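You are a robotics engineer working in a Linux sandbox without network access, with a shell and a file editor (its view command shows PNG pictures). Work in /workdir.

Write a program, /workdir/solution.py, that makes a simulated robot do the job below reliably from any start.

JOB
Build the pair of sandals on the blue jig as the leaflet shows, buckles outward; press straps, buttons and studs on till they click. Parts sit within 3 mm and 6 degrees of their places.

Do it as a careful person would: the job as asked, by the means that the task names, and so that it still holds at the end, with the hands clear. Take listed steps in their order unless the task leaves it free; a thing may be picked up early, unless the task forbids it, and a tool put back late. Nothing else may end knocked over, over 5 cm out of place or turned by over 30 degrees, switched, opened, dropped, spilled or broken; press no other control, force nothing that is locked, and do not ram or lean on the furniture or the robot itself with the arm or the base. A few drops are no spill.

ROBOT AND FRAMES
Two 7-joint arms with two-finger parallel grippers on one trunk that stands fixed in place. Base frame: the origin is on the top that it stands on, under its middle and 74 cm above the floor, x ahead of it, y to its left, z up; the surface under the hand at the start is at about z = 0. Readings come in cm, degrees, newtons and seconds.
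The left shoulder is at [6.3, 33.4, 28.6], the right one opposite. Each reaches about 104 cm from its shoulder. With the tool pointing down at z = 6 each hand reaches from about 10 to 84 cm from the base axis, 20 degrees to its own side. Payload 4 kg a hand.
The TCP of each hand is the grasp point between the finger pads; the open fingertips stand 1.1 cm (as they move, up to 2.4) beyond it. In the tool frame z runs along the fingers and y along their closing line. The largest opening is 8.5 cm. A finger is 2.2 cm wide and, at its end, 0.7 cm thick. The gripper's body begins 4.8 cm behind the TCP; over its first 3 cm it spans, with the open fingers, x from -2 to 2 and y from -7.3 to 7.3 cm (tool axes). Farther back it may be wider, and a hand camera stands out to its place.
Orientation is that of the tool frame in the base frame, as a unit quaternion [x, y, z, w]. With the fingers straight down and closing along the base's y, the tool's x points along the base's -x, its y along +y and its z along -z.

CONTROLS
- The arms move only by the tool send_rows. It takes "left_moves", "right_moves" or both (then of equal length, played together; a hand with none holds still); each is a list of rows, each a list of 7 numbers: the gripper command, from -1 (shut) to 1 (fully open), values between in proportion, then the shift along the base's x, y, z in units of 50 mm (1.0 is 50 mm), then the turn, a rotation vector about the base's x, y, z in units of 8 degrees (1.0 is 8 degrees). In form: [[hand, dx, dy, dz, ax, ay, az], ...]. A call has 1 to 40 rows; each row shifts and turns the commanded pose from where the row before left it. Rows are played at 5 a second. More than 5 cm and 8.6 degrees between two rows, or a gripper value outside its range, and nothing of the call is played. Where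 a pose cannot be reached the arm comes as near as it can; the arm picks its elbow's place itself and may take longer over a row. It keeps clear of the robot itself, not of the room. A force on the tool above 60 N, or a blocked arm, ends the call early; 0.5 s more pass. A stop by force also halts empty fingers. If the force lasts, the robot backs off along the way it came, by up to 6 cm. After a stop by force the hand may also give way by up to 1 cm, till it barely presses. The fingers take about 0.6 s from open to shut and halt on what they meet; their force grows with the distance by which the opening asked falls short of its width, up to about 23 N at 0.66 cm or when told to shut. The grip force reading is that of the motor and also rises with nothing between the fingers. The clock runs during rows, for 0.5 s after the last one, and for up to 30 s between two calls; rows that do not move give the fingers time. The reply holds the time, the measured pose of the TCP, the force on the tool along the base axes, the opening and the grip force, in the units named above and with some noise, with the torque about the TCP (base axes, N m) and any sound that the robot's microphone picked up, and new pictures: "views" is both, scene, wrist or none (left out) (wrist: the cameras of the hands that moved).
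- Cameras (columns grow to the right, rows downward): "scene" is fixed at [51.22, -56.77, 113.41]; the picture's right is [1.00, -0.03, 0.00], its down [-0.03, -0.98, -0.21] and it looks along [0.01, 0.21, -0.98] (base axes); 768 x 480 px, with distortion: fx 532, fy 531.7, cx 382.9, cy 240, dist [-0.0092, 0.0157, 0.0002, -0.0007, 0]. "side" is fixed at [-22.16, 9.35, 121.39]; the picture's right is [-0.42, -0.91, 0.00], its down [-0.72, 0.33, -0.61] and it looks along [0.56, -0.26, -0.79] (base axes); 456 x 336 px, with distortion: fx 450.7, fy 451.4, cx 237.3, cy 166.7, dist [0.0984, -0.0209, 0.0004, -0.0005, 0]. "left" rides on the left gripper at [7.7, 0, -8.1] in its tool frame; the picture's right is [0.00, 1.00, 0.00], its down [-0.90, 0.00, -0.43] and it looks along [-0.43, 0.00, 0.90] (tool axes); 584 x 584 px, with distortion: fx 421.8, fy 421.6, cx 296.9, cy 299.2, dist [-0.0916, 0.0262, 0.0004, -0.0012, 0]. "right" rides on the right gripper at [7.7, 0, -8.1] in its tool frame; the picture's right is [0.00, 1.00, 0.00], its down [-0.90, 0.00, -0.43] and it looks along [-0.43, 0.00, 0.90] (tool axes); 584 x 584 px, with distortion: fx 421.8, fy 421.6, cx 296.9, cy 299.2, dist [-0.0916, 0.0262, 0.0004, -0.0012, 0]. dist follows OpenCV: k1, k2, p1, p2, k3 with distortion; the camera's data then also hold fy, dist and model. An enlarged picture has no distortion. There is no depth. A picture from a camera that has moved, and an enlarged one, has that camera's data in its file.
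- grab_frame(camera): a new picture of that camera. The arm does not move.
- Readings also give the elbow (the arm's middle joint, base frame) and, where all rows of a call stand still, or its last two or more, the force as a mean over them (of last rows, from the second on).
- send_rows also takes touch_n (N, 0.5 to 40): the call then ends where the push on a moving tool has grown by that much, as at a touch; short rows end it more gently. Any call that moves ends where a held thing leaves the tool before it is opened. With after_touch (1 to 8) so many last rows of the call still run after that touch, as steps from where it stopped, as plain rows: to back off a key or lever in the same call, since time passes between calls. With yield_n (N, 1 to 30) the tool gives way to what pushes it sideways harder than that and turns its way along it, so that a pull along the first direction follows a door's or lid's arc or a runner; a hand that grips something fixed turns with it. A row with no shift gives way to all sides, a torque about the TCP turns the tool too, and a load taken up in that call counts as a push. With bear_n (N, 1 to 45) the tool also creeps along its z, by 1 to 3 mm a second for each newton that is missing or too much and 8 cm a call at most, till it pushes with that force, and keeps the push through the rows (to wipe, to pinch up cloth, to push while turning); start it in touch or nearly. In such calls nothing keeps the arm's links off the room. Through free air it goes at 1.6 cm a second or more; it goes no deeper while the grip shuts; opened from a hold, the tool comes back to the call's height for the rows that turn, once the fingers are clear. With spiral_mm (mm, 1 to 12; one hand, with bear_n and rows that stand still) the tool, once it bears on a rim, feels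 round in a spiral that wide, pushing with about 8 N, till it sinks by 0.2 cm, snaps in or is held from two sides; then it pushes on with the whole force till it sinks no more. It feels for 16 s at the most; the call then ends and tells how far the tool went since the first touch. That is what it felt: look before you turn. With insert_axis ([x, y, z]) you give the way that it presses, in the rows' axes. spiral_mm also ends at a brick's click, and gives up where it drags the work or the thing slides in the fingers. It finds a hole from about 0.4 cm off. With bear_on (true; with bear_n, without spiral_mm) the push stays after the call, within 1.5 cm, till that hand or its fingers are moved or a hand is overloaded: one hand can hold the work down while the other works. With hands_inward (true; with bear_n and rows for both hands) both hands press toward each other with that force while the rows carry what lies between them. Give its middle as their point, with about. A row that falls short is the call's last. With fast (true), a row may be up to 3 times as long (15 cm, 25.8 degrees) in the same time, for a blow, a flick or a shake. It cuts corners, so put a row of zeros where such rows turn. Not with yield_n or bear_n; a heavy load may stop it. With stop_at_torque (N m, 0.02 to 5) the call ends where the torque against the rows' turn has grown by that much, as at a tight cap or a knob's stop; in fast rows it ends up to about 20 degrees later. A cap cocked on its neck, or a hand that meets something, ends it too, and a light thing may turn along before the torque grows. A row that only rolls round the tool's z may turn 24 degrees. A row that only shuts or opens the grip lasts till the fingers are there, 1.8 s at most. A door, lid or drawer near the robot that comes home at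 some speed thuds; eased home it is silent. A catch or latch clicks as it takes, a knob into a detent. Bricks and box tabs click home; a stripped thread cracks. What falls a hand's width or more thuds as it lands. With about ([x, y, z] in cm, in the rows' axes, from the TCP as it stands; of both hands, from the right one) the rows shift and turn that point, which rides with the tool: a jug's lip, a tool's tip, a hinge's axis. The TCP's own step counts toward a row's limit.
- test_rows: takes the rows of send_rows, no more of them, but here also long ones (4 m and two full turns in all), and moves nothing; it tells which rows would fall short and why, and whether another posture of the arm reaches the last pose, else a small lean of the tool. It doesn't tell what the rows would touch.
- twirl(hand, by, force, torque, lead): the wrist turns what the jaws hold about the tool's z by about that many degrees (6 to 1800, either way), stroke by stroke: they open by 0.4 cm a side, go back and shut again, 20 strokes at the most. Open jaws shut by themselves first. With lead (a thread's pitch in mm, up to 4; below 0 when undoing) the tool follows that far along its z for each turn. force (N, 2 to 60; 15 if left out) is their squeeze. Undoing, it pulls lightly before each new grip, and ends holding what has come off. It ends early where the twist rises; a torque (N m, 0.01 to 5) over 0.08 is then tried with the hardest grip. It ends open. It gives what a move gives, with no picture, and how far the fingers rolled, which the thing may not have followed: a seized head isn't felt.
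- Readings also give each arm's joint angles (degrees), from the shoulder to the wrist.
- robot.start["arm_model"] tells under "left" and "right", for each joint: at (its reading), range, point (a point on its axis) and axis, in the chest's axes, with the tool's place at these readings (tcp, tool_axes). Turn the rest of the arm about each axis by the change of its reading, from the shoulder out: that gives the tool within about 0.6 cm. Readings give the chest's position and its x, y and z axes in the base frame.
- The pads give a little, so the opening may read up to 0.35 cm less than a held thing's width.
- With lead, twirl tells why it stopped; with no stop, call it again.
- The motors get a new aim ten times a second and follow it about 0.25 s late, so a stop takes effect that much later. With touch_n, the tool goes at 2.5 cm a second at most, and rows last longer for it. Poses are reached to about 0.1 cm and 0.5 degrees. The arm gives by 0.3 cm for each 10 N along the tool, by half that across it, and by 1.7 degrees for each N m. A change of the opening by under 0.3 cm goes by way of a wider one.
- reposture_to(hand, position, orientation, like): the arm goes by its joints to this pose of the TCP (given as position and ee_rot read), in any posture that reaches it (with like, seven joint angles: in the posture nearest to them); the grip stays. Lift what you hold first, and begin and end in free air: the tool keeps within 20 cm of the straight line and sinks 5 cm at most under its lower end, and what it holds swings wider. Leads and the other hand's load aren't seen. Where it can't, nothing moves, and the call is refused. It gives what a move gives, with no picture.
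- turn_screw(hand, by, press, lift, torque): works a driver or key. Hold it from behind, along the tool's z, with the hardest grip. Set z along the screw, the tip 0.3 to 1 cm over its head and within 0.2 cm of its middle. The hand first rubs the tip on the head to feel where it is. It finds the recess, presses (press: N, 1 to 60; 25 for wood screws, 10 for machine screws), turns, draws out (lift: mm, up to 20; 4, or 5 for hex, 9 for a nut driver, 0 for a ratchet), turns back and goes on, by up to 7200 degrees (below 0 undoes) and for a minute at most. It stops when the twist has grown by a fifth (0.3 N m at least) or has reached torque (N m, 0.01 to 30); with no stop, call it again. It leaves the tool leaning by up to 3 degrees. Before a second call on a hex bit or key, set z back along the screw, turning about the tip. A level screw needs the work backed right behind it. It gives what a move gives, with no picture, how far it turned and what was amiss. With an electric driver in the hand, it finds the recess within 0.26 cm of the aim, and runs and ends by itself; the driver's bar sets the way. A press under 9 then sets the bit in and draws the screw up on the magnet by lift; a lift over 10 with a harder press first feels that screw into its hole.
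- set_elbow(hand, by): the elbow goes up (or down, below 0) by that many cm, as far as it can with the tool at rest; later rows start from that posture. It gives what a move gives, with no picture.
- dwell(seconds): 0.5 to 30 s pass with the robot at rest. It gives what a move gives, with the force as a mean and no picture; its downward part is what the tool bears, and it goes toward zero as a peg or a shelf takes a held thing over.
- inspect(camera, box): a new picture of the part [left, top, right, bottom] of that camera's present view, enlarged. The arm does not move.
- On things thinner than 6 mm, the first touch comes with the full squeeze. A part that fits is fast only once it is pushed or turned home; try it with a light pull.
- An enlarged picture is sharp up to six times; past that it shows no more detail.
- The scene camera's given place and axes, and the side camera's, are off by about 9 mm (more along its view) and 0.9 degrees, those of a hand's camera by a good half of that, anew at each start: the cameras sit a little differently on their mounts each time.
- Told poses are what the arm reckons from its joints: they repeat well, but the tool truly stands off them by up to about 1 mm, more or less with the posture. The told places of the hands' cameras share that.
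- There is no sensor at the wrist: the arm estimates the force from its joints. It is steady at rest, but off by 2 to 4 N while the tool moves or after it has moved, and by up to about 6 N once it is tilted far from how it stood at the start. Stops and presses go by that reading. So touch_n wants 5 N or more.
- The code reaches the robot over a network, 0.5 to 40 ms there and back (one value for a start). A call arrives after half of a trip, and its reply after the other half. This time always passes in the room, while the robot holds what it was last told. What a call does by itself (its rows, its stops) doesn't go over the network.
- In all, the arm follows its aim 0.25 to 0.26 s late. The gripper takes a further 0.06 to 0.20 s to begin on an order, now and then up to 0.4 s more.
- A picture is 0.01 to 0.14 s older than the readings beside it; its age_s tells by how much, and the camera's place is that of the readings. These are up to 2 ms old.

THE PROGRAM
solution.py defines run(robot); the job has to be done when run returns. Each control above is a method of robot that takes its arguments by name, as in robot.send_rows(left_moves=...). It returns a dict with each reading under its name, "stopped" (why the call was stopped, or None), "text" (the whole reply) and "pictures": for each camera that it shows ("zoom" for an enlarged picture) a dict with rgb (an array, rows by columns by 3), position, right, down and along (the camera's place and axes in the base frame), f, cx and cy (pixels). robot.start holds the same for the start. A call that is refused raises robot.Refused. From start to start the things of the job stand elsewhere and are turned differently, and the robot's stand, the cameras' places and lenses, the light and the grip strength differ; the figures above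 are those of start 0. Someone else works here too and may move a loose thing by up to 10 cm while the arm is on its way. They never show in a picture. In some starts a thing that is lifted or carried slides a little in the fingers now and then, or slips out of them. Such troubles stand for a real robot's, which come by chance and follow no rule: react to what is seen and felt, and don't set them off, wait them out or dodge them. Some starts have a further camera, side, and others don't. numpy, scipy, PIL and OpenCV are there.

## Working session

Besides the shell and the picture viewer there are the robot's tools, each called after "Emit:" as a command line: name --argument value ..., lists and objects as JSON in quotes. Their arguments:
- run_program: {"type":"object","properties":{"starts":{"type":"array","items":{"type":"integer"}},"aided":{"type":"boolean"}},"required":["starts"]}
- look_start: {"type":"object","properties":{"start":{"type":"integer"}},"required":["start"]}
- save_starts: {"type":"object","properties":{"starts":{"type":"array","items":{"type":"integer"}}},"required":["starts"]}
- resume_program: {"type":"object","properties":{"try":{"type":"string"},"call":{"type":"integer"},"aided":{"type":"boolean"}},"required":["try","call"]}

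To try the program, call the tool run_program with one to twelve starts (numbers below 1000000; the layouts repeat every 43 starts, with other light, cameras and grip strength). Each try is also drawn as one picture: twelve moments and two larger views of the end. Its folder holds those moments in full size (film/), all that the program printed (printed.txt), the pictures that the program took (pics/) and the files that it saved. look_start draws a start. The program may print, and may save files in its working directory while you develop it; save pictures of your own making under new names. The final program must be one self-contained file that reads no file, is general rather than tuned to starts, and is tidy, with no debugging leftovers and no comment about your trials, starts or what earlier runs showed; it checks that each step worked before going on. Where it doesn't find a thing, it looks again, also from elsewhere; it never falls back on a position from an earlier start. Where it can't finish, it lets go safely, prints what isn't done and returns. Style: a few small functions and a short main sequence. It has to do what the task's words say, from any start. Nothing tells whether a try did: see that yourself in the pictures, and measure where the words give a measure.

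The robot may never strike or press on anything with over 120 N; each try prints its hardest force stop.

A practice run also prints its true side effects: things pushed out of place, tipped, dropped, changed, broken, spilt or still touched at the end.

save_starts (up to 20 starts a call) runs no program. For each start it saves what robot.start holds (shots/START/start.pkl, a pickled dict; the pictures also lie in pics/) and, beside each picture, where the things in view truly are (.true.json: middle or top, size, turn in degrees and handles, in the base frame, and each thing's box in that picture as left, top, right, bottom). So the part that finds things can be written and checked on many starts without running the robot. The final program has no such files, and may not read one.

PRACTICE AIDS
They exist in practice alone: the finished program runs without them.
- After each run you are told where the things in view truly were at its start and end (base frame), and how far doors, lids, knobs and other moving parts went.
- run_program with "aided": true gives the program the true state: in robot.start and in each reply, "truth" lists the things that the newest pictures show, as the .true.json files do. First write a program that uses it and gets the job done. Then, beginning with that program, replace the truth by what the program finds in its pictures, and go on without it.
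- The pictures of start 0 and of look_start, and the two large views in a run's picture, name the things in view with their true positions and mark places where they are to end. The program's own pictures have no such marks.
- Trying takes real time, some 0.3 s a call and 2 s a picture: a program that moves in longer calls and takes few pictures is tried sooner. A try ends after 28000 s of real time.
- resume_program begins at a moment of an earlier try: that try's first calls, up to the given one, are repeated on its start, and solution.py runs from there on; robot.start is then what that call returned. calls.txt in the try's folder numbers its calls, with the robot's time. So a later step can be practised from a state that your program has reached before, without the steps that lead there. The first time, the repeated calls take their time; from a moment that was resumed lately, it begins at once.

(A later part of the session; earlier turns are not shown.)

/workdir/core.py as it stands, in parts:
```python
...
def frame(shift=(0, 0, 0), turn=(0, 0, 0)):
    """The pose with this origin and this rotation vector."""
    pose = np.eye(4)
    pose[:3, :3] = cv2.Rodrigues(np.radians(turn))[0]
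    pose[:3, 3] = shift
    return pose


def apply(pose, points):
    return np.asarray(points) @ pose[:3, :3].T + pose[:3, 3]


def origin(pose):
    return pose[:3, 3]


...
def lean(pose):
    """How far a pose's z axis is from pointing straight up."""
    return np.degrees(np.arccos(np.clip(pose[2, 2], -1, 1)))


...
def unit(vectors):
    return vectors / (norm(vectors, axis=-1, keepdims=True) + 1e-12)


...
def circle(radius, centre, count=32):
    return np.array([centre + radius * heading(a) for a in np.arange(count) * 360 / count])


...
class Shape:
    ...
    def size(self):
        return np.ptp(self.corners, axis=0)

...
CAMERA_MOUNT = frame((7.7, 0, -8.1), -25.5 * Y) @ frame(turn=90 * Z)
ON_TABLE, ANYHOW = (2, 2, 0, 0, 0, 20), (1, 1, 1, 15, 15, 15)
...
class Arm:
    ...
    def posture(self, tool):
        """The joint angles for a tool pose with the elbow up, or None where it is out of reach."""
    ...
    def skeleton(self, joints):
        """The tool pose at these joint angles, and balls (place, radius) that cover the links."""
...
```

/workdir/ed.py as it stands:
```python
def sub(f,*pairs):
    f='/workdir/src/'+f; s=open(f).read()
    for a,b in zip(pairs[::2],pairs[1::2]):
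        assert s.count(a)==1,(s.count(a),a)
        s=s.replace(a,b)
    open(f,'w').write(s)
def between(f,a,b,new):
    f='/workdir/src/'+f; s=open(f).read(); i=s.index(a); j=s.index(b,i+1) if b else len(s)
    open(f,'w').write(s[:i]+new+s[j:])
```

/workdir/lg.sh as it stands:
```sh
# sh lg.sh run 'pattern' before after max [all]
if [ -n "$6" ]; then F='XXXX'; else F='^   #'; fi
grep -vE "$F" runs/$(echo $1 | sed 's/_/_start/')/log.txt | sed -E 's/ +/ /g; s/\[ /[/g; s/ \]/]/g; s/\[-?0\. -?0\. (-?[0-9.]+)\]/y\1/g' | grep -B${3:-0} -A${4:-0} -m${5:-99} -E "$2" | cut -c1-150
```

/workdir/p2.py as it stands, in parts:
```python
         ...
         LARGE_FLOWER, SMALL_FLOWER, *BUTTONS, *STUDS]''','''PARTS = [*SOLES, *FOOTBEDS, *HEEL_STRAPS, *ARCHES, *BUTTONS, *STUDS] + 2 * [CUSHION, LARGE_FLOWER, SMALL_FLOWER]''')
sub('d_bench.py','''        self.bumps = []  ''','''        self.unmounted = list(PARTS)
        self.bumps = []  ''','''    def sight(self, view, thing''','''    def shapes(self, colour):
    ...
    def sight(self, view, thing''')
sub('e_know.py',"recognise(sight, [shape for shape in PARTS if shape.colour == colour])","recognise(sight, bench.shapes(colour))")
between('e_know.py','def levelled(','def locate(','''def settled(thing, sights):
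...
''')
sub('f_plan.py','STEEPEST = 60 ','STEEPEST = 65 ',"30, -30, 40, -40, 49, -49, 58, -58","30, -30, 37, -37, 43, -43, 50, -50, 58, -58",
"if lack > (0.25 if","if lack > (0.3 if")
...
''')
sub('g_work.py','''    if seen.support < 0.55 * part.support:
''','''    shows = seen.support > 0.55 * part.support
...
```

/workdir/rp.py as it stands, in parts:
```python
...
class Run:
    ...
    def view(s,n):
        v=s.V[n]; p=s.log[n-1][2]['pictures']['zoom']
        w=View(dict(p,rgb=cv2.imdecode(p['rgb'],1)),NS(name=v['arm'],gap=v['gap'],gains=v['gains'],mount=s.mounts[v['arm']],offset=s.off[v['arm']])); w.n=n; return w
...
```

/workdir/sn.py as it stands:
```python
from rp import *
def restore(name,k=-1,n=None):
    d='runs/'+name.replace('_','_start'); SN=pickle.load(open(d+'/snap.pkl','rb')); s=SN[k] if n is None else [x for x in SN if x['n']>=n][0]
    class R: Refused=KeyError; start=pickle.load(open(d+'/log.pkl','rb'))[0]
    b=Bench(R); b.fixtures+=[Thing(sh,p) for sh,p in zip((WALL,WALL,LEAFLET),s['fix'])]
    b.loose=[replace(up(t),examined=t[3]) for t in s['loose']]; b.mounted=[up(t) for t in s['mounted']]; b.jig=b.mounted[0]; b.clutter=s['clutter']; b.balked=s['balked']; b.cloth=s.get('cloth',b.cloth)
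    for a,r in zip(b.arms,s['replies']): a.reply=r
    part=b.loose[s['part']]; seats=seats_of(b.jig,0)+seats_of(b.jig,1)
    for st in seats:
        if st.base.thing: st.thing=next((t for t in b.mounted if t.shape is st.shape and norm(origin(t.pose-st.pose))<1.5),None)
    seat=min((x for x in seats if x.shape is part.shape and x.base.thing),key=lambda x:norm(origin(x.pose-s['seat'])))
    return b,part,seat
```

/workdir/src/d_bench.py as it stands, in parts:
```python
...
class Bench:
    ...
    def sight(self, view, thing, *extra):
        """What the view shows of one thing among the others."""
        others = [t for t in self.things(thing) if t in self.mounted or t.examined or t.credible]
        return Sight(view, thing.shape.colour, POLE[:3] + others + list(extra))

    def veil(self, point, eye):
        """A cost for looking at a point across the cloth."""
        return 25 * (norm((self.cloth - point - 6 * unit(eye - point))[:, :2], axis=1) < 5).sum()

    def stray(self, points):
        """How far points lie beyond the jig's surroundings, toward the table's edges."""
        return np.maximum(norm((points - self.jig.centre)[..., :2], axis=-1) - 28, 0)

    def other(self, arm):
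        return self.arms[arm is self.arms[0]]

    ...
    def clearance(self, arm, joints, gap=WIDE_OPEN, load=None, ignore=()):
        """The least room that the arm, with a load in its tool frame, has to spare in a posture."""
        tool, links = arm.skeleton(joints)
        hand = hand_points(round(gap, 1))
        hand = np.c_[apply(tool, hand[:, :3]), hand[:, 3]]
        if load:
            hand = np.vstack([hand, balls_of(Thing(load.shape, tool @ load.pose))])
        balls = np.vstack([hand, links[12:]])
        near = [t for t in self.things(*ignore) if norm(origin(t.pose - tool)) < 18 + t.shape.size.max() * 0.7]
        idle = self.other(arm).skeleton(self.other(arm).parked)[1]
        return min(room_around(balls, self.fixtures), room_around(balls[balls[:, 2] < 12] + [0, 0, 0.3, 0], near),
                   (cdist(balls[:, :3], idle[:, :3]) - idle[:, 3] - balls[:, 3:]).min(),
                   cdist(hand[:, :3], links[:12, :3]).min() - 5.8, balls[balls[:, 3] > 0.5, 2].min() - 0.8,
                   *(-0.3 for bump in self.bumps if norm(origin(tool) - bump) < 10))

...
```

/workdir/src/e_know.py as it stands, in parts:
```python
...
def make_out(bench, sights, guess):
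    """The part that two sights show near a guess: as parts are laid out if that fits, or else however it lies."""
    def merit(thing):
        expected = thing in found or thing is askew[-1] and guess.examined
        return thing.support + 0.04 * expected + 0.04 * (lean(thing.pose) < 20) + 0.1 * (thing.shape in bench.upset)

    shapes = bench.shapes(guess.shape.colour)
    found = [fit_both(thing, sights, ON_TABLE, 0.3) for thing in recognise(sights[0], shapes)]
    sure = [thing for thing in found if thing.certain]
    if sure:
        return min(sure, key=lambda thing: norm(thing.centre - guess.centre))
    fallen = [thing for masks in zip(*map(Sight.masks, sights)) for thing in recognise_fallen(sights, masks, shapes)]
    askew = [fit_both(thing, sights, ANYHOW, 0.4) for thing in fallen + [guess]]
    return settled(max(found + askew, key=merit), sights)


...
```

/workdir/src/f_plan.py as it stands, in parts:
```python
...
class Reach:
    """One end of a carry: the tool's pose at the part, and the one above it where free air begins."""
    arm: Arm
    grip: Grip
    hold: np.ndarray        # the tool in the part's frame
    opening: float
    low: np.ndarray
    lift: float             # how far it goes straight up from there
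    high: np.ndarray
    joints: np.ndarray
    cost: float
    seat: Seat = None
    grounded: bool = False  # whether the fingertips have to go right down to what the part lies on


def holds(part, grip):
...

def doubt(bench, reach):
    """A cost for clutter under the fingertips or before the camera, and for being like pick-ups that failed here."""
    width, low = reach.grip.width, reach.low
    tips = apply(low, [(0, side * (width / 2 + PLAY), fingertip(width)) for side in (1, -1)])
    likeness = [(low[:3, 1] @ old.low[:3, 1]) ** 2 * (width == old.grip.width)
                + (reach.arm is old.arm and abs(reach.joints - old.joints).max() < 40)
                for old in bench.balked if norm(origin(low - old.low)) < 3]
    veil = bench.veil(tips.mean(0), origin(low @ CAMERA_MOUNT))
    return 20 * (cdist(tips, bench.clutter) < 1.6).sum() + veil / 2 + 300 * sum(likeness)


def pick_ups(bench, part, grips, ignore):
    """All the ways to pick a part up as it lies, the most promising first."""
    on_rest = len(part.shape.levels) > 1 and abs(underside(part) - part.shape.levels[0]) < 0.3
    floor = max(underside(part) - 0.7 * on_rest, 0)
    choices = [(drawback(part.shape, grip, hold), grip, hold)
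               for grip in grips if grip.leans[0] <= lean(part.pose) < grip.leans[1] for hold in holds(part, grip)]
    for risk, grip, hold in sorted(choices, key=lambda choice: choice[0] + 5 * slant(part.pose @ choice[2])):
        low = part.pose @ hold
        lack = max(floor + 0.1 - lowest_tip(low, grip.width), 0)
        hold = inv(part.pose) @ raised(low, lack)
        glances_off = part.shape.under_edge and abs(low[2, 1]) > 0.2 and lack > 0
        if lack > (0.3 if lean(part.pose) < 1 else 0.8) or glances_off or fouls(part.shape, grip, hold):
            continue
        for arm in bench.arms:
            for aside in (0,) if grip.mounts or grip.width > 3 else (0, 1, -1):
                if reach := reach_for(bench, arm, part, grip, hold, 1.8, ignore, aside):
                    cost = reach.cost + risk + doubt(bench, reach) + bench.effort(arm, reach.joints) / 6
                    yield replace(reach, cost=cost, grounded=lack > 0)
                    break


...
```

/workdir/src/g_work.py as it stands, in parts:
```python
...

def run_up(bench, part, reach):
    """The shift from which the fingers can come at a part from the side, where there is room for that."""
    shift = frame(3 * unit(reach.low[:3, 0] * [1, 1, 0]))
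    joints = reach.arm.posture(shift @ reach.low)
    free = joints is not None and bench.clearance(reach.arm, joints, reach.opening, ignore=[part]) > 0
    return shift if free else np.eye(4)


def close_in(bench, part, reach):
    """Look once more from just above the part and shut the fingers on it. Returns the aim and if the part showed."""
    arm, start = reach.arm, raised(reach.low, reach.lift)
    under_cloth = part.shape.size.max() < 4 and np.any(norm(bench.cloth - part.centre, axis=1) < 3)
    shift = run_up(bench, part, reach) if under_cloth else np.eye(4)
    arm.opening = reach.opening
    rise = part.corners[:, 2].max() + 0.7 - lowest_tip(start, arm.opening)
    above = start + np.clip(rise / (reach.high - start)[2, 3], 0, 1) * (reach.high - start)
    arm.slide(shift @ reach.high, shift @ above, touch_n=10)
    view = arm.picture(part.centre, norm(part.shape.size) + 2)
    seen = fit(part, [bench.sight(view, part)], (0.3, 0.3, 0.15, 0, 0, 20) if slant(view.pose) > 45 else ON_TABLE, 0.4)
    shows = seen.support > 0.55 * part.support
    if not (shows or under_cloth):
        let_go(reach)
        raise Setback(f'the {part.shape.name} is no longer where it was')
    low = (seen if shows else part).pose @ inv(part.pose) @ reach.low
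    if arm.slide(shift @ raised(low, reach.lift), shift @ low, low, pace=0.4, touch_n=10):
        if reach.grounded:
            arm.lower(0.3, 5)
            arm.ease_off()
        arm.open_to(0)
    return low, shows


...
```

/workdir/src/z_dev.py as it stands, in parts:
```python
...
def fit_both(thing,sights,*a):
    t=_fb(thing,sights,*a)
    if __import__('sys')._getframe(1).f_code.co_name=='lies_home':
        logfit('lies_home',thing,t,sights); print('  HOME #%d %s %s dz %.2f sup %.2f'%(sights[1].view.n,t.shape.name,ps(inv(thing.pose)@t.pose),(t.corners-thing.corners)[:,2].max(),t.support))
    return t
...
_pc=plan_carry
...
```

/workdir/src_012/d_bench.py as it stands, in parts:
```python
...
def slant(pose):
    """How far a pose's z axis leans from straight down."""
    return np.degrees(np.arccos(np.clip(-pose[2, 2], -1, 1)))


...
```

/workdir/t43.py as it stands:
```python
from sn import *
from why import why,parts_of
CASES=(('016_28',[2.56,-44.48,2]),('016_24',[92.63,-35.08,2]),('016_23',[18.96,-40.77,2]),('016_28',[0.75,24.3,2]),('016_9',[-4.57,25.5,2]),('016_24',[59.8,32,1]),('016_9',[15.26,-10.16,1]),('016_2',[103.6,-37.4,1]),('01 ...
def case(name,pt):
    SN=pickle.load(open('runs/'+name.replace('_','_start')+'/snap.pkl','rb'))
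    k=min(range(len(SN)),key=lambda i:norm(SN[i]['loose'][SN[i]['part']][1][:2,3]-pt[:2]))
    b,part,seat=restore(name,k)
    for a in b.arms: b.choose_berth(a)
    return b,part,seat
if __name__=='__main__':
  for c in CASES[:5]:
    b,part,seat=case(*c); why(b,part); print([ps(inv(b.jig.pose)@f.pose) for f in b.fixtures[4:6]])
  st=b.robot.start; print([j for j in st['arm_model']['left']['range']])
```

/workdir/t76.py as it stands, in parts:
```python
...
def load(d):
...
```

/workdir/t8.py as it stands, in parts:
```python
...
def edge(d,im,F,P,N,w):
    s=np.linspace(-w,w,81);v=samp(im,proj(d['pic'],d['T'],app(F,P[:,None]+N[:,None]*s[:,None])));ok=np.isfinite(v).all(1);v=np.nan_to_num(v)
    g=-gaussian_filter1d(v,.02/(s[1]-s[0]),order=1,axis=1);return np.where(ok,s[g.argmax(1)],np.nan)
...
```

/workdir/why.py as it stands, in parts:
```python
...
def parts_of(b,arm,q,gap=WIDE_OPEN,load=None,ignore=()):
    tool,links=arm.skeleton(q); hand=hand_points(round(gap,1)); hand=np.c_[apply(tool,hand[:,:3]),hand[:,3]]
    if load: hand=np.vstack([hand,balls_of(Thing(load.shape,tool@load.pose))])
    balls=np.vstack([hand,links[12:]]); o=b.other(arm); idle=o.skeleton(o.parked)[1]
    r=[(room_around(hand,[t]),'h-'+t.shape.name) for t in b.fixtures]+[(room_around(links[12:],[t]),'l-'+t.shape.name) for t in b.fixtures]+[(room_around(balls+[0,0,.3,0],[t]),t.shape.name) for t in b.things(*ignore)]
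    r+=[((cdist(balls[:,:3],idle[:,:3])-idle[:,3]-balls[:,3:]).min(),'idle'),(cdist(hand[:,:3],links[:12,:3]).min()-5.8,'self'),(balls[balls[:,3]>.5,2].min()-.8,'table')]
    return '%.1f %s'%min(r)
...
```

View /workdir/v/m.png

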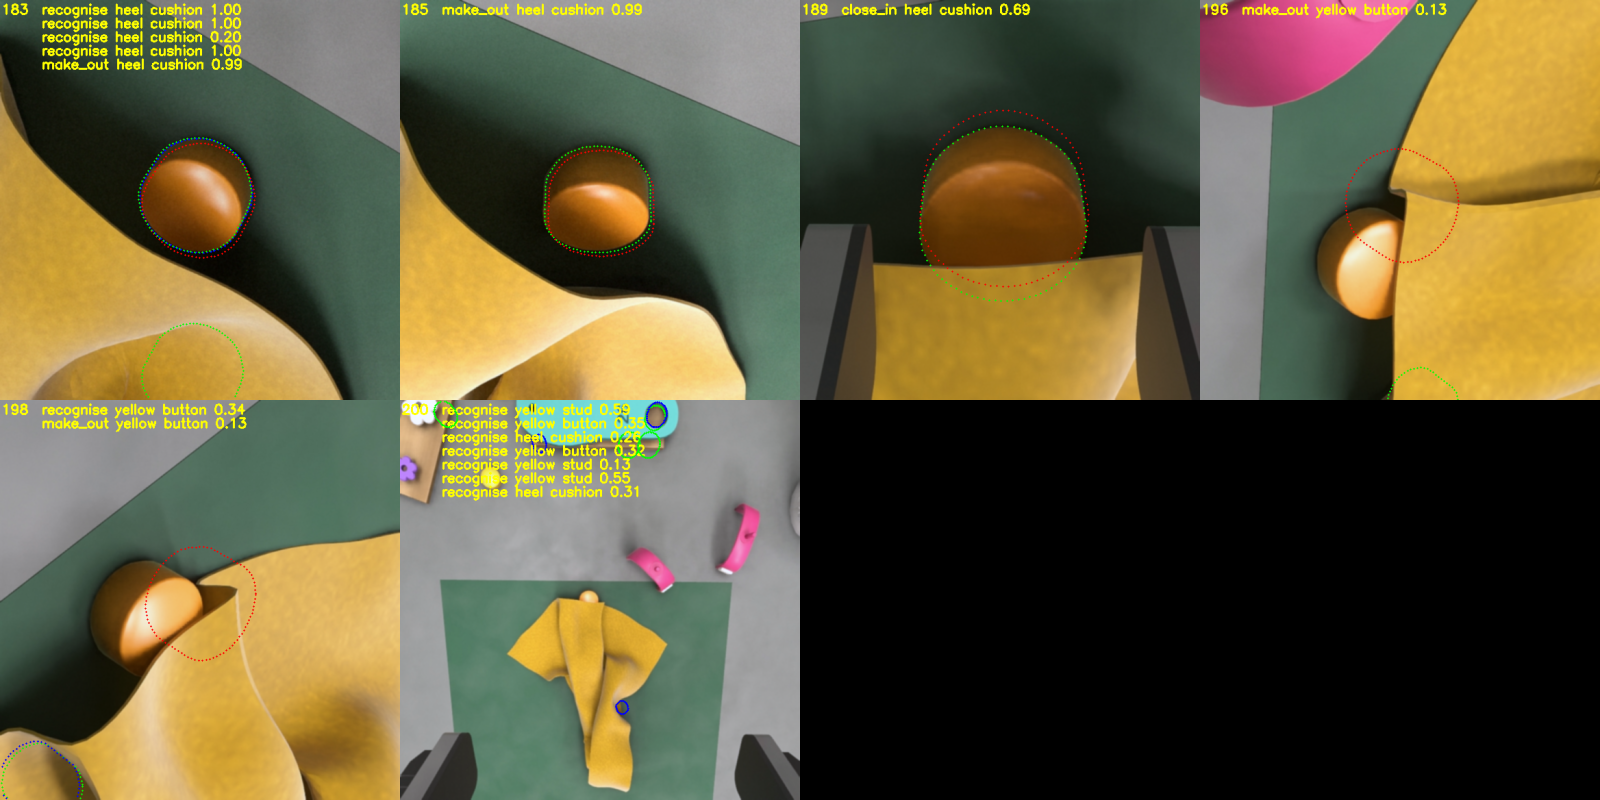

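```bash
cd /workdir && python3 - <<'E'
from ed import *
between('g_work.py','def run_up(','def close_in(','')
sub('g_work.py',"""    under_cloth = part.shape.size.max() < 4 and np.any(norm(bench.cloth - part.centre, axis=1) < 3)
    shift = run_up(bench, part, reach) if under_cloth else np.eye(4)
    arm.opening = reach.opening
""","""    arm.opening, shift = reach.opening, frame(reach.run_up)
""","if not (shows or under_cloth):","if not (shows or bench.under_cloth(part)):")
sub('d_bench.py',"""    def stray(self, points):""","""    def under_cloth(self, part):
        return part.shape.size.max() < 4 and np.any(norm(self.cloth - part.centre, axis=1) < 3)

    def stray(self, points):""")
sub('f_plan.py',"""    grounded: bool = False  # whether the fingertips have to go right down to what the part lies on
""","""    grounded: bool = False  # whether the fingertips have to go right down to what the part lies on
    run_up: tuple = (0, 0, 0)       # how far beside the part the fingers come down
""",
"""def doubt(bench, reach):
    \"\"\"A cost for clutter under the fingertips or before the camera, and for being like pick-ups that failed here.\"\"\"
""","""def from_the_side(bench, part, reach):
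    \"\"\"The reach with as long a run-up as there is room for, to get under the cloth's edge.\"\"\"
    for shift in np.outer((3, 2, 1), unit(reach.low[:3, 0] * [1, 1, 0])):
        joints = reach.arm.posture(frame(shift) @ reach.low)
        if joints is not None and bench.clearance(reach.arm, joints, reach.opening, ignore=[part]) > 0:
            return replace(reach, run_up=shift)
    return reach


def doubt(bench, reach):
    \"\"\"A cost for clutter or cloth under the fingers or before the camera, and for being like pick-ups that failed.\"\"\"
""",
"""    veil = bench.veil(tips.mean(0), origin(low @ CAMERA_MOUNT))
    return 20 * (cdist(tips, bench.clutter) < 1.6).sum() + veil / 2 + 300 * sum(likeness)
""","""    cloth = bench.veil(tips.mean(0), origin(low @ CAMERA_MOUNT)) / 2 + 50 * (cdist(tips + reach.run_up, bench.cloth) < 2.5).sum()
    return 20 * (cdist(tips, bench.clutter) < 1.6).sum() + cloth + 300 * sum(likeness)
""",
"""                    cost = reach.cost + risk + doubt(""","""                    reach = from_the_side(bench, part, reach) if bench.under_cloth(part) else reach
                    cost = reach.cost + risk + doubt(""")
sub('e_know.py',"""    fallen = [thing for masks""","""    if lean(guess.pose) < 1 and guess.shape.period == 30:       # half hidden, it makes no patch of its own
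        nearby = [replace(guess, pose=frame(shift) @ guess.pose) for shift in circle(1.1, 0 * Z, 8)]
        found += [fit_both(thing, sights, ON_TABLE, 0.8) for thing in nearby]
    fallen = [thing for masks""")
E
sh build.sh; cat > t80.py <<'E'
from t43 import *
for c in ('022_69',[32.4,44.6,0]),('022_2',[20.4,6.2,0]):
    b,part,seat=case(c[0],np.array(c[1]))
    d=(b.cloth-part.centre)[:,:2]; near=d[norm(d,axis=1)<5]; print(len(b.cloth),norm(d,axis=1).min(),unit(near.mean(0)))
    pick,put=S._pc(b,part,seat); print(pick.arm.name,slant(pick.low),pick.cost,pick.low[:3,0],b.veil(part.centre,origin(pick.low@CAMERA_MOUNT)),put.seat is seat,pick.run_up)
b,part,seat=case('022_69',np.array([32.4,44.6,0])); r=Run('022_start69')
make_out(b,[b.sight(r.view(n),part) for n in (198,196)],part)
E
python3 t80.py
```

```text
129 1.1165477234424837 [0.46 0.89]
left 0.0 309.98330572119266 [-0.18 -0.98  0.  ] 50 True [-0.18 -0.98  0.  ]
141 0.7017525174890825 [-0.4   0.92]
right 0.0 369.86829702656235 [ 0.72 -0.69  0.  ] 100 True [ 2.17 -2.07  0.  ]
  see #198 #196 heel cushion (0.99) -> heel cushion [33.55 43.86 -0.  ] [-0.   0.   2.3] 0.60 cpu 0.5
```

```bash
cd /workdir && sh lg.sh 022_18 'PLAN left footbed' 0 9 1; sh lg.sh 022_18 'PLAN left heel' 0 5 3 all; sh lg.sh 022_58 'PLAN left middle' 1 30 1 | cut -c1-120;  grep -i leant runs/022_start69/log.txt | cut -c1-300
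```

```text
PLAN left footbed [34.75 26.87 1.7] y-79.5 0.92 right tilt 0 cost 23 10 home cpu 0.1
 fit #169 close_in left footbed [0.05 -0.14 0.] y0.2 0.98
 load #172 [-0.05 0.15 0.] y-0.5 0.89
 load #176 y0. y0. 1.06
 load #178 [-0.02 0. 0.09] [0.4 0.2 -0.1] 0.95
 fit #178 aim_at left sole [-0.09 -0.06 0.01] y-0.1 1.00
 INS left footbed OK #178 [0.06 -0.03] 0.25/1 0.25/2 0.25/4 0.25/7 0.24/6 0.24/8 0.23/11 0.25/1
 HOME #193 left footbed [-0.15 0.07 0.37] [2.6 -2.4 -0.] dz 0.78 sup 0.87
Setback: the left footbed does not lie as it should.
 see #195 #197 left footbed (1.00) -> left footbed [33.64 3.88 3.] [2.7 -2.1 -90.1] 0.87 cpu 4.4
PLAN left heel strap [15.55 44.39 0.] y23.8 0.89 right tilt 20 cost 252 144 home cpu 0.2
 #312 t563 repo l p[37.36 26.33 54.8] F[-0. 1. -2.] gap 8.53 [9 0 -3 62 0 110 143] 
 REFUSED reposture_to it found no way there; nothing moved [77. 57. -0. 45. -13. 62. -138.]
 #314 t566 repo r p[45.03 9.58 39.64] F[1. 0. -1.] gap 8.53 [42 29 -2 53 -6 86 -133] 
 REFUSED reposture_to it found no way there; nothing moved [77. 57. -0. 45. -13. 62. -138.]
Setback: the right arm finds no way.
--
PLAN left heel strap [15.65 44.49 0.31] y24.1 0.83 right tilt 20 cost 533 128 home cpu 0.2
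 #321 t592 repo l p[37.33 26.29 54.75] F[2. 1. -1.] gap 8.53 [7 0 -5 62 0 110 135] 
 REFUSED reposture_to it found no way there; nothing moved [77. 58. -0. 44. -14. 63. 42.]
 #323 t597 repo r p[44.52 10.17 39.66] F[2. 2. -0.] gap 8.53 [45 29 -1 53 -5 86 -54] 
 REFUSED reposture_to it found no way there; nothing moved [77. 58. -0. 44. -14. 63. 42.]
Setback: the right arm finds no way.
--
PLAN left heel strap [15.55 44.48 -0.] y23.6 0.86 right tilt 20 cost 224 107 RELAY [45.41 18.69 -0.] y0. cpu 2.8
 #330 t616 repo l p[37.39 26.36 54.81] Fy-1. gap 8.53 [8 0 -4 62 0 110 150] 
 REFUSED reposture_to it found no way there; nothing moved [75. 59. -0. 40. -14. 66. -137.]
 #332 t618 repo r p[45.1 9.66 40.52] Fy-0. gap 8.53 [46 29 2 51 -6 88 -103] 
 #333 t622 repo r p[19.55 41.33 16.79] F[2. -2. -1.] gap 8.53 [75 58 2 40 -15 66 -137] 
 #334 t627 send r p[18.32 44.07 8.56] F[2. -0. -0.] gap 1.39 
 fit #289 face_buckle left middle strap [0.05 -0. -0.] y-0.3 0.98
PLAN left middle strap [11.35 -45.94 -0.] y-159.4 0.98 right tilt 30 cost 340 160 home cpu 0.1
 fit #294 close_in left middle strap [-0.02 -0.03 -0.04] y0.1 0.99
 load #297 [0. -0.02 0.16] y0.2 0.81
 load #303 y0. y-0. 0.99
 load #305 y0. y-0. 0.84
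 fit #305 aim_at left sole [-0.01 0.02 -0.03] y-0.4 0.97
 INS left middle strap MISS #305 [-0.01 -0.03] 0.11/5 0.11/7 0.11/10 0.11/11 0.11/12 0.11/15 0.10/18 0.17/1
 load #317 y-0. y-0. 0.83
 fit #317 aim_at left sole [0.01 0.02 -0.01] y-0.4 0.98
 INS left middle strap MISS #317 [0.01 -0.03] 0.10/4 0.10/6<snap> 0.13/2<pop>
 load #324 y-0. y-0. 0.82
 fit #324 aim_at left sole [-0. 0.07 -0.] y-0.5 0.97
 INS left middle strap MISS #324 [0.08 -0.02] 0.08/6 0.08/8<snap> 0.09/3<pop>
 load #331 y0. y0. 0.40
 fit #331 aim_at left sole [-0.04 0.12 0.05] y-0.1 0.05
 INS left middle strap MISS #331 [0.02 0.03] 0.35/-1<pop> 0.35/2 0.34/2 0.34/4 0.33/7 0.32/10 0.06/7 0.06/10 0.06/10 0.0
 load #348 y-0. y-0. 0.81
 fit #348 aim_at left sole [-0.03 -0.03 -0.02] y-0.6 0.97
 INS left middle strap MISS #348 [0.04 -0.01] 0.17/1 0.16/1 0.08/3 0.08/6 0.08/10 0.08/9 0.08/12 0.07/15 0.07/18 0.08/3
 load #362 y-0. y0. 0.42
 fit #362 aim_at left sole [-0.15 0.1 0.1] y-0.2 0.04
 INS left middle strap MISS #362 [0.03 -0.05] 0.14/2<pop> 0.13/3 0.07/4 0.07/5 0.07/8 0.07/11 0.07/14 0.06/17 0.07/4
 load #375 y0. y0. 0.37
 fit #375 aim_at left sole [-0.04 0.05 0.11] y-0.2 0.06
 INS left middle strap MISS #375 [-0.04 -0.04] 0.13/3<pop> 0.12/2 0.08/6<snap> 0.08/7<pop> 0.08/9 0.08/12 0.08/15 0.07/1
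 load #388 y0. y-0. 0.38
 fit #388 aim_at left sole [-0.21 0.08 0.08] y-1.6 0.04
 INS left middle strap MISS #388 [0.01 -0.04] 0.39/0 0.33/1<pop> 0.33/3<snap> 0.32/4<pop> 0.32/8<snap> 0.31/12 0.31/13 0
 load #405 [-0.04 -0.01 -0.04] [-0. -1.1 0.3] 0.94
Setback: the left middle strap does not go in as it is held.
 see #414 #412 left middle strap (1.00) -> left middle strap [26.27 -74.63 0.] y89.9 0.97 cpu 0.4
   #139 t291 repo l p[ 42.7  -37.66  13.88] F[1. 2. 1.] gap 8.53 [ 76  60   1  56  52  47 -42] the left forearm leant on something, up to 7 N
```

```bash
cd /workdir && cat t40.py; sh lg.sh 022_69 'leant' 12 10 1 all
```

```text
from rp import *
import sys
def where(name,pt,lo=0,hi=1e9,w=14,maxn=4):
    r=Run(name.replace('_','_start')); ims=[]
    for n in sorted(r.V):
        if not lo<=n<=hi: continue
        v=r.view(n); u=v.project(np.array(pt,float))
        if apply(inv(v.pose),pt)[2]>1 and (0<u).all() and (u<v.rgb.shape[0]).all():
            h=int(v.scale(pt)*w/2); im=cv2.getRectSubPix(img(v),(2*h,2*h),tuple(u.tolist())); im=cv2.resize(im,(400,400)); cv2.putText(im,'%d s%.1f %s'%(n,v.scale(pt),u.round()),(2,20),0,.65,(0,255,255),2); ims.append(im)
    return ims[:maxn]
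if __name__=='__main__':
    a=where('016_26',[32.3,44.6,0.6],0,330); b=where('016_2',[20.5,6.3,0.6],0,60)
    print(len(a),len(b)); mont(a+b,'v/m.png',4,400)
    r=Run('016_start2')
    for n in 257,289:
        f=[f for f in r.fits if f['n']==n][-1]; print([(t[0],t[1][:3,3].round(1),round(t[2],2)) for t in f['sights'][0][1] if 'strap' in t[0]])
 see #122 #119 yellow stud (0.50) -> yellow stud [26.82 26.68 0.86] [75.5 -19.4 -85.4] 0.50 cpu 6.6
 #126 t254 repo l p[37.36 26.37 54.81] F[-1. 1. -1.] gap 8.53 [23 0 11 62 0 110 -12] 
 #127 t261 repo r p[22.91 22.45 19.06] Fy0. gap 8.53 [77 32 0 89 12 43 38] 
 see #122 #119 yellow stud (0.50) -> yellow stud [26.82 26.68 0.86] [75.5 -19.4 -85.4] 0.50 cpu 6.6
 #129 t269 repo l p[37.36 26.34 54.79] F[-1. 2. -0.] gap 8.53 [23 0 11 62 0 110 -12] 
 #130 t272 repo r p[39.53 -26.88 18.24] F[1. -2. 1.] gap 8.53 [29 15 0 119 28 51 14] 
 #132 t273 repo l p[37.36 26.35 54.79] F[-1. 2. -0.] gap 8.53 [23 0 11 62 0 110 -12] 
 #133 t276 repo r p[47.81 -33.92 18.41] F[1. 0. -2.] gap 8.53 [-1 35 0 84 0 79 1] 
 see #131 #134 yellow stud (0.64) -> yellow stud [41.73 -32.99 -0.] y1.5 0.42 cpu 3.8
 #135 t281 repo l p[37.37 26.34 54.79] F[-2. 2. -0.] gap 8.53 [23 0 11 62 0 110 -12] 
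 #136 t283 repo r p[56.75 -35.26 18.16] Fy0. gap 8.53 [9 37 -1 82 23 69 13] 
 #138 t286 repo r p[37.39 -26.35 54.78] F[0. -1. -1.] gap 8.53 [10 0 -2 62 0 110 14] 
 #139 t291 repo l p[42.7 -37.66 13.88] F[1. 2. 1.] gap 8.53 [76 60 1 56 52 47 -42] the left forearm leant on something, up to 7 N
 see #140 #137 yellow stud (0.95) -> heel cushion [54.98 -41.39 -0.] y-6.2 1.00 cpu 0.3
PLAN heel cushion [54.98 -41.39 -0.] y-6.2 1.0 right tilt 10 cost 79 63 home cpu 1.7
 #141 t297 repo l p[37.36 26.36 54.74] F[-1. 2. -2.] gap 8.53 [15 0 4 62 0 110 -42] 
 #142 t303 repo r p[53.75 -39.86 13.67] F[-1. -1. -1.] gap 8.53 [-3 30 1 102 10 42 125] 
 #143 t308 send r p[54.73 -41.14 4.98] F[0. -2. -2.] gap 3.16 
 fit #144 close_in heel cushion [-0.06 0.04 -0.] y-0.9 1.00
 #145 t310 send r p[54.69 -41.04 3.18] F[0. -2. -0.] gap 3.16 
 #146 t312 send r p[54.7 -41.04 3.2] F[0. -3. -0.] gap 2.16 
 load #147 [0.02 0.01 -0.] y0.1 1.00
 #148 t314 send r p[53.77 -39.87 13.7] F[0. -1. 1.] gap 2.16 
```

```bash
cd /workdir && cat > t83.py <<'E'
from t43 import *
b,part,seat=case('022_69',np.array([54.98,-41.39,0])); a=b.arms[0]
q0=np.array([23,0,11,62,0,110,-12])*a.signs; q1=np.array([76,60,1,56,52,47,-42])*a.signs
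L=b.fixtures[6]; print(apply(L.pose,[[-21,0,0],[21,0,0],[21,29.7,0],[-21,29.7,0]]))
for f in np.linspace(0,1,21):
    q=q0+f*(q1-q0); T,l=a.skeleton(q); print('%.2f'%f,parts_of(b,a,q),origin(T),l[16,:3],l[24,:3])
E
python3 t83.py; grep -l leant runs/01[5-9]*/log.txt runs/02*/log.txt | tr '\n' ' '; ls runs/022_start69/film | head -20
```

```text
[[ 58.44  16.64   0.2 ]
 [ 57.27 -25.34   0.2 ]
 [ 71.21 -25.73  26.42]
 [ 72.37  16.26  26.42]]
0.00 23.7 self [37.36 26.33 54.76] [ 6.   33.   70.65] [33.14 27.23 85.41]
0.05 24.1 l-camera pole [40.2  24.88 53.48] [ 7.99 32.05 70.59] [35.37 24.49 84.05]
0.10 23.5 l-camera pole [42.9  23.18 52.14] [ 9.87 30.91 70.42] [37.33 21.58 82.54]
0.15 22.8 l-camera pole [45.46 21.23 50.74] [11.65 29.61 70.13] [39.01 18.5  80.89]
0.20 22.0 l-camera pole [47.84 19.04 49.29] [13.29 28.16 69.73] [40.4  15.3  79.09]
0.25 20.5 h-wall [50.03 16.59 47.78] [14.78 26.56 69.22] [41.48 12.   77.16]
0.30 19.0 h-wall [52.  13.9 46.2] [16.12 24.83 68.59] [42.25  8.63 75.1 ]
0.35 17.7 h-wall [53.74 10.97 44.57] [17.29 23.   67.86] [42.7   5.21 72.91]
0.40 16.8 h-wall [55.2   7.81 42.87] [18.27 21.07 67.01] [42.83  1.79 70.6 ]
0.45 15.3 idle [56.36  4.43 41.09] [19.07 19.06 66.06] [42.64 -1.61 68.17]
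0.50 12.3 idle [57.2   0.86 39.24] [19.66 17.   65.01] [42.13 -4.97 65.63]
0.55 9.8 idle [57.68 -2.88 37.28] [20.06 14.9  63.86] [41.31 -8.24 63.  ]
0.60 7.9 idle [57.79 -6.77 35.23] [20.26 12.79 62.61] [ 40.18 -11.41  60.26]
0.65 7.0 idle [ 57.49 -10.76  33.07] [20.25 10.68 61.27] [ 38.76 -14.43  57.44]
0.70 7.3 idle [ 56.76 -14.81  30.8 ] [20.04  8.59 59.84] [ 37.06 -17.29  54.54]
0.75 8.7 idle [ 55.59 -18.88  28.39] [19.62  6.55 58.33] [ 35.1  -19.96  51.56]
0.80 10.0 l-camera pole [ 53.97 -22.92  25.86] [19.02  4.57 56.73] [ 32.89 -22.41  48.51]
0.85 8.8 l-camera pole [ 51.88 -26.87  23.18] [18.22  2.67 55.05] [ 30.46 -24.63  45.41]
0.90 7.6 l-camera pole [ 49.34 -30.67  20.37] [17.25  0.87 53.3 ] [ 27.84 -26.59  42.26]
0.95 5.8 h-wall [ 46.34 -34.25  17.42] [16.11 -0.81 51.49] [ 25.04 -28.27  39.06]
1.00 3.0 h-wall [ 42.9  -37.56  14.33] [14.82 -2.36 49.61] [ 22.09 -29.66  35.84]
runs/016_start15/log.txt runs/016_start20/log.txt runs/017_start14/log.txt runs/017_start26/log.txt runs/018_start5/log.txt runs/022_start69/log.txt 00_0s.png
01_42s.png
02_123s.png
03_177s.png
04_283s.png
05_399s.png
06_631s.png
07_876s.png
08_1084s.png
09_1271s.png
10_1568s.png
11_1770s.png
```

View /workdir/runs/022_start69/film.png

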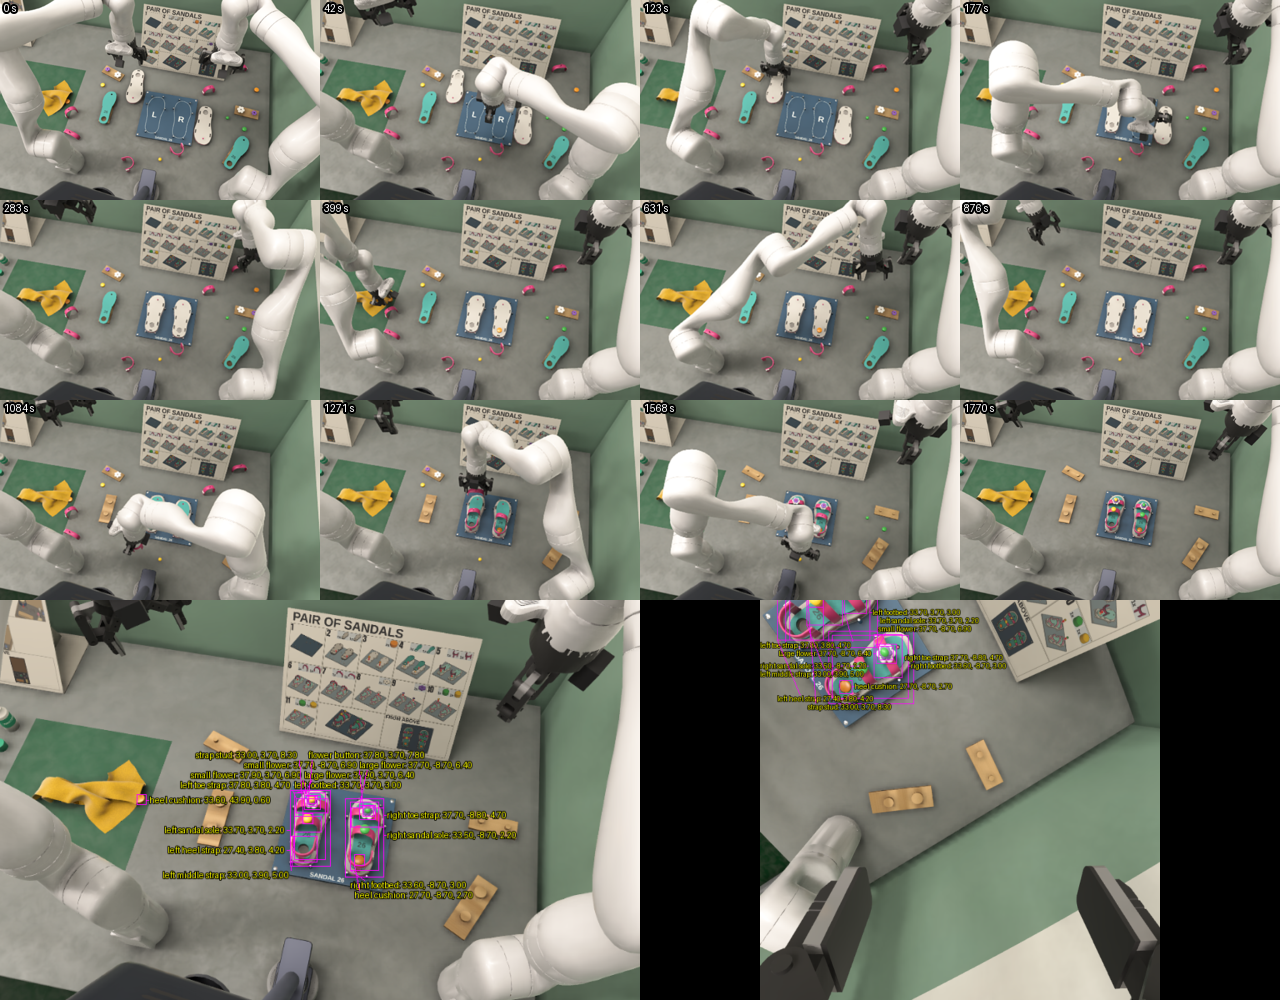

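```bash
cd /workdir && for r in 016_15 016_20 017_14 017_26 018_5; do echo == $r; grep -E '^   #' runs/$(echo $r | sed 's/_/_start/')/log.txt | grep -B2 leant | sed -E 's/ +/ /g; s/\[ /[/g; s/ \]/]/g; s/F\[[^]]*\]//' | cut -c1-210 | head -8; done; python3 - <<'E'
import pickle
s,L=pickle.load(open('/workdir/runs/022_start69/log.pkl','rb'))
print(L[138][1]); print(L[138][2]['text'][:1500])
E
```

```text
== 016_15
 #271 t474 repo r p[54.52 -17.7 21.11]  gap 8.50 [7 39 1 72 -19 81 -4] 
 #273 t494 repo r p[50.07 -9.97 16.51]  gap 8.50 [5 56 0 66 -38 96 33] 
 #274 t498 send r p[50.11 -10.03 9.49]  gap 1.40 the right forearm leant on something, up to 5 N
== 016_20
 #403 t928 repo r p[51.85 7. 15.88]  gap 5.42 [19 63 -3 48 -42 92 121] 
 #405 t933 send r p[51.85 6.99 6.31]  gap 5.42 
 #406 t935 send r p[51.86 7.04 5.38]  gap 5.42 the right forearm leant on something, up to 5 N TOUCH
== 017_14
 #486 t1171 send r p[19.51 -1.25 13.12]  gap 2.01 
 #487 t1172 repo l p[37.34 26.31 54.72]  gap 8.51 [20 0 8 62 0 110 122] 
 #488 t1178 send r p[42.91 5.35 12.94]  gap 2.01 the right upper arm leant on something, up to 54 N hardest press of base, trunk or arm so far: 49 N stopped in row 26 (right hand): the arm was blocked (upper ar
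 #489 t1182 repo r p[46.84 2.73 12.05]  gap 2.01 [12 47 -1 112 -89 56 156] the right upper arm leant on something, up to 20 N hardest press of base, trunk or arm so far: 49 N
== 017_26
 #62 t140 send r p[43.53 -21.76 14.93]  gap 2.20 
 #63 t142 repo r p[43.53 -21.81 14.9]  gap 2.20 [8 37 1 90 -12 75 99] 
 #64 t146 send r p[50.1 -10.88 12.65]  gap 2.20 the right upper arm leant on something, up to 48 N hardest press of base, trunk or arm so far: 42 N stopped in row 13 (right hand): the arm was blocked (upper arm
--
 #111 t258 send r p[51.27 -5.78 2.61]  gap 2.23 hardest press of base, trunk or arm so far: 42 N
 #113 t260 send r p[51.2 -5.85 13.22]  gap 2.23 hardest press of base, trunk or arm so far: 42 N
 #114 t264 send r p[44.79 -7.27 10.06]  gap 2.23 the right upper arm leant on something, up to 37 N hardest press of base, trunk or arm so far: 42 N stopped in row 20 (right hand): the arm was blocked (upper ar
 #115 t267 repo r p[51.37 -11.62 12.1]  gap 2.23 [-6 49 1 105 -71 66 152] the right upper arm leant on something, up to 11 N hardest press of base, trunk or arm so far: 42 N
== 018_5
 #557 t1002 repo l p[62.8 -20.59 13.39]  gap 3.12 [24 63 -2 63 -74 52 114] 
 #559 t1007 send l p[62.91 -20.63 3.81]  gap 3.12 
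 #560 t1010 send l p[63. -20.67 2.7]  gap 3.12 the left forearm leant on something, up to 8 N TOUCH
{'hand': 'left', 'position': [42.70545511704237, -37.657172389978065, 13.880316196061727], 'like': [75.691463155343, 60.42551313291563, 0.0, 55.63660011330727, 52.55069034777954, 47.46121177669088, -42.30796685724728], 'orientation': [0.7783784768652855, -0.4938441702975689, 0.3796405494054583, -0.07821723252011559]}
time: 290.6
left_position: [42.7, -37.66, 13.88]
left_ee_rot: [0.778, -0.494, 0.38, -0.077]
left_contact_force: [0.8, 1.5, 1.1]
left_moment: [-0.19, 0.29, -0.05]
left_finger_gap: 8.53
left_gripper_force: 0.0
left_joint angles: [75.8, 60.3, 0.6, 55.9, 52.2, 47.0, -42.2]
left_elbow: [15.5, -2.28, 49.4]
right_position: [37.39, -26.35, 54.77]
right_ee_rot: [0.973, 0.218, 0.07, -0.001]
right_contact_force: [0.0, -1.4, 0.8]
right_moment: [0.0, -0.15, 0.15]
right_finger_gap: 8.53
right_gripper_force: 0.1
right_joint angles: [9.8, 0.1, -1.7, 61.9, -0.2, 110.0, 13.7]
right_elbow: [6.08, -33.49, 70.71]
the left forearm leant on something, up to 7 N
chest position: [-0.01, 0.01, 28.57]
chest axes: [[1.0, 0.0, 0.0], [0.0, 1.0, 0.0], [0.0, 0.0, 1.0]]
```

```bash
cd /workdir && python3 - <<'E'
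from ed import *
sub('d_bench.py',"""        idle = self.other(arm).skeleton(self.other(arm).parked)[1]
""","""        idle_tool, idle = self.other(arm).skeleton(self.other(arm).parked)
        idle = np.vstack([idle, np.r_[apply(idle_tool, -8 * Z), 11.5]])
""")
s=open('why.py').read().replace("idle=o.skeleton(o.parked)[1]","it,idle=o.skeleton(o.parked); idle=np.vstack([idle,np.r_[apply(it,-8*Z),11.5]])"); open('why.py','w').write(s)
E
sh build.sh; python3 sh2.py 022_58 294 297 303 305 317 324 331 348;  sh lg.sh 022_58 'PLAN left middle' 0 42 1 all | grep -v INS | cut -c1-100
```

```text
PLAN left middle strap [11.35 -45.94 -0.] y-159.4 0.98 right tilt 30 cost 340 160 home cpu 0.1
 #292 t526 repo r p[13.43 -51.08 13.87] F[0. -1. -2.] gap 8.51 [-68 25 1 122 -1 64 0] 
 #293 t529 send r p[12.49 -48.67 9.54] F[-2. 1. -1.] gap 6.51 
 fit #294 close_in left middle strap [-0.02 -0.03 -0.04] y0.1 0.99
 #295 t534 send r p[11.64 -46.33 3.47] Fy-1. gap 6.51 
 #296 t535 send r p[11.64 -46.32 3.46] Fy-0. gap 5.52 
 load #297 [0. -0.02 0.16] y0.2 0.81
 #298 t537 send r p[13.34 -51.07 14.03] F[-1. -1. -1.] gap 5.52 
 #299 t539 send r p[22.13 -51.21 13.98] F[-1. 1. -2.] gap 5.52 
 #300 t540 repo r p[22.18 -51.14 13.99] F[1. -0. -1.] gap 5.52 [-44 28 0 114 5 68 6] 
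 #301 t542 send r p[32.29 -46.09 13.92] Fy0. gap 5.52 
 #302 t543 repo r p[32.31 -46.2 13.99] F[-0. -2. -2.] gap 5.52 [-18 33 -1 105 10 71 12] 
 load #303 y0. y-0. 0.99
 #304 t548 send r p[28.32 -46.15 6.84] F[1. -0. 1.] gap 5.52 
 load #305 y0. y-0. 0.84
 fit #305 aim_at left sole [-0.01 0.02 -0.03] y-0.4 0.97
 #306 t549 send r p[28.38 -46.14 6.38] F[-1. -0. -2.] gap 5.52 
 #307 t552 send r p[28.37 -46.17 5.02] F[-0. -1. 5.] gap 5.52 
 #308 t553 send r p[28.36 -46.16 5.02] Fy7. gap 5.52 
 #309 t554 send r p[28.36 -46.17 5.02] F[-1. 1. 10.] gap 5.52 
 #310 t555 send r p[28.36 -46.17 5.02] Fy11. gap 5.52 
 #311 t556 send r p[28.36 -46.17 5.02] F[1. 0. 12.] gap 5.52 
 #312 t556 send r p[28.36 -46.17 5.02] F[-1. 0. 15.] gap 5.52 
 #313 t557 send r p[28.36 -46.17 5.01] F[-1. 1. 18.] gap 5.52 
 #314 t558 send r p[28.34 -46.17 5.08] Fy1. gap 5.52 
 #315 t560 send r p[28.38 -46.15 6.49] F[1. 2. -3.] gap 5.52 
 #316 t561 send r p[28.37 -46.15 6.84] F[2. -1. -3.] gap 5.52 
 load #317 y-0. y-0. 0.83
 fit #317 aim_at left sole [0.01 0.02 -0.01] y-0.4 0.98
 #318 t562 send r p[28.36 -46.16 6.35] F[1. 1. -1.] gap 5.52 
 #319 t565 send r p[28.38 -46.19 5.03] F[-2. 2. 4.] gap 5.52 
 #320 t566 send r p[28.37 -46.19 5.03] F[-1. 2. 6.] gap 5.52 heard: snap
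 #321 t567 send r p[28.39 -46.19 5.06] F[-1. 1. 2.] gap 5.52 heard: pop
 #322 t568 send r p[28.35 -46.18 6.47] F[1. -0. -1.] gap 5.52 
 #323 t569 send r p[28.36 -46.16 6.78] Fy-1. gap 5.52 
 load #324 y-0. y-0. 0.82
 fit #324 aim_at left sole [-0. 0.07 -0.] y-0.5 0.97
 #325 t570 send r p[28.45 -46.16 6.31] F[1. -0. 0.] gap 5.52 
 #326 t573 send r p[28.51 -46.13 5.01] F[-1. 0. 6.] gap 5.52 
 #327 t574 send r p[28.5 -46.13 5.01] F[-2. -0. 8.] gap 5.52 heard: snap
 #328 t575 send r p[28.51 -46.14 5.02] F[-2. 0. 3.] gap 5.52 heard: pop
```

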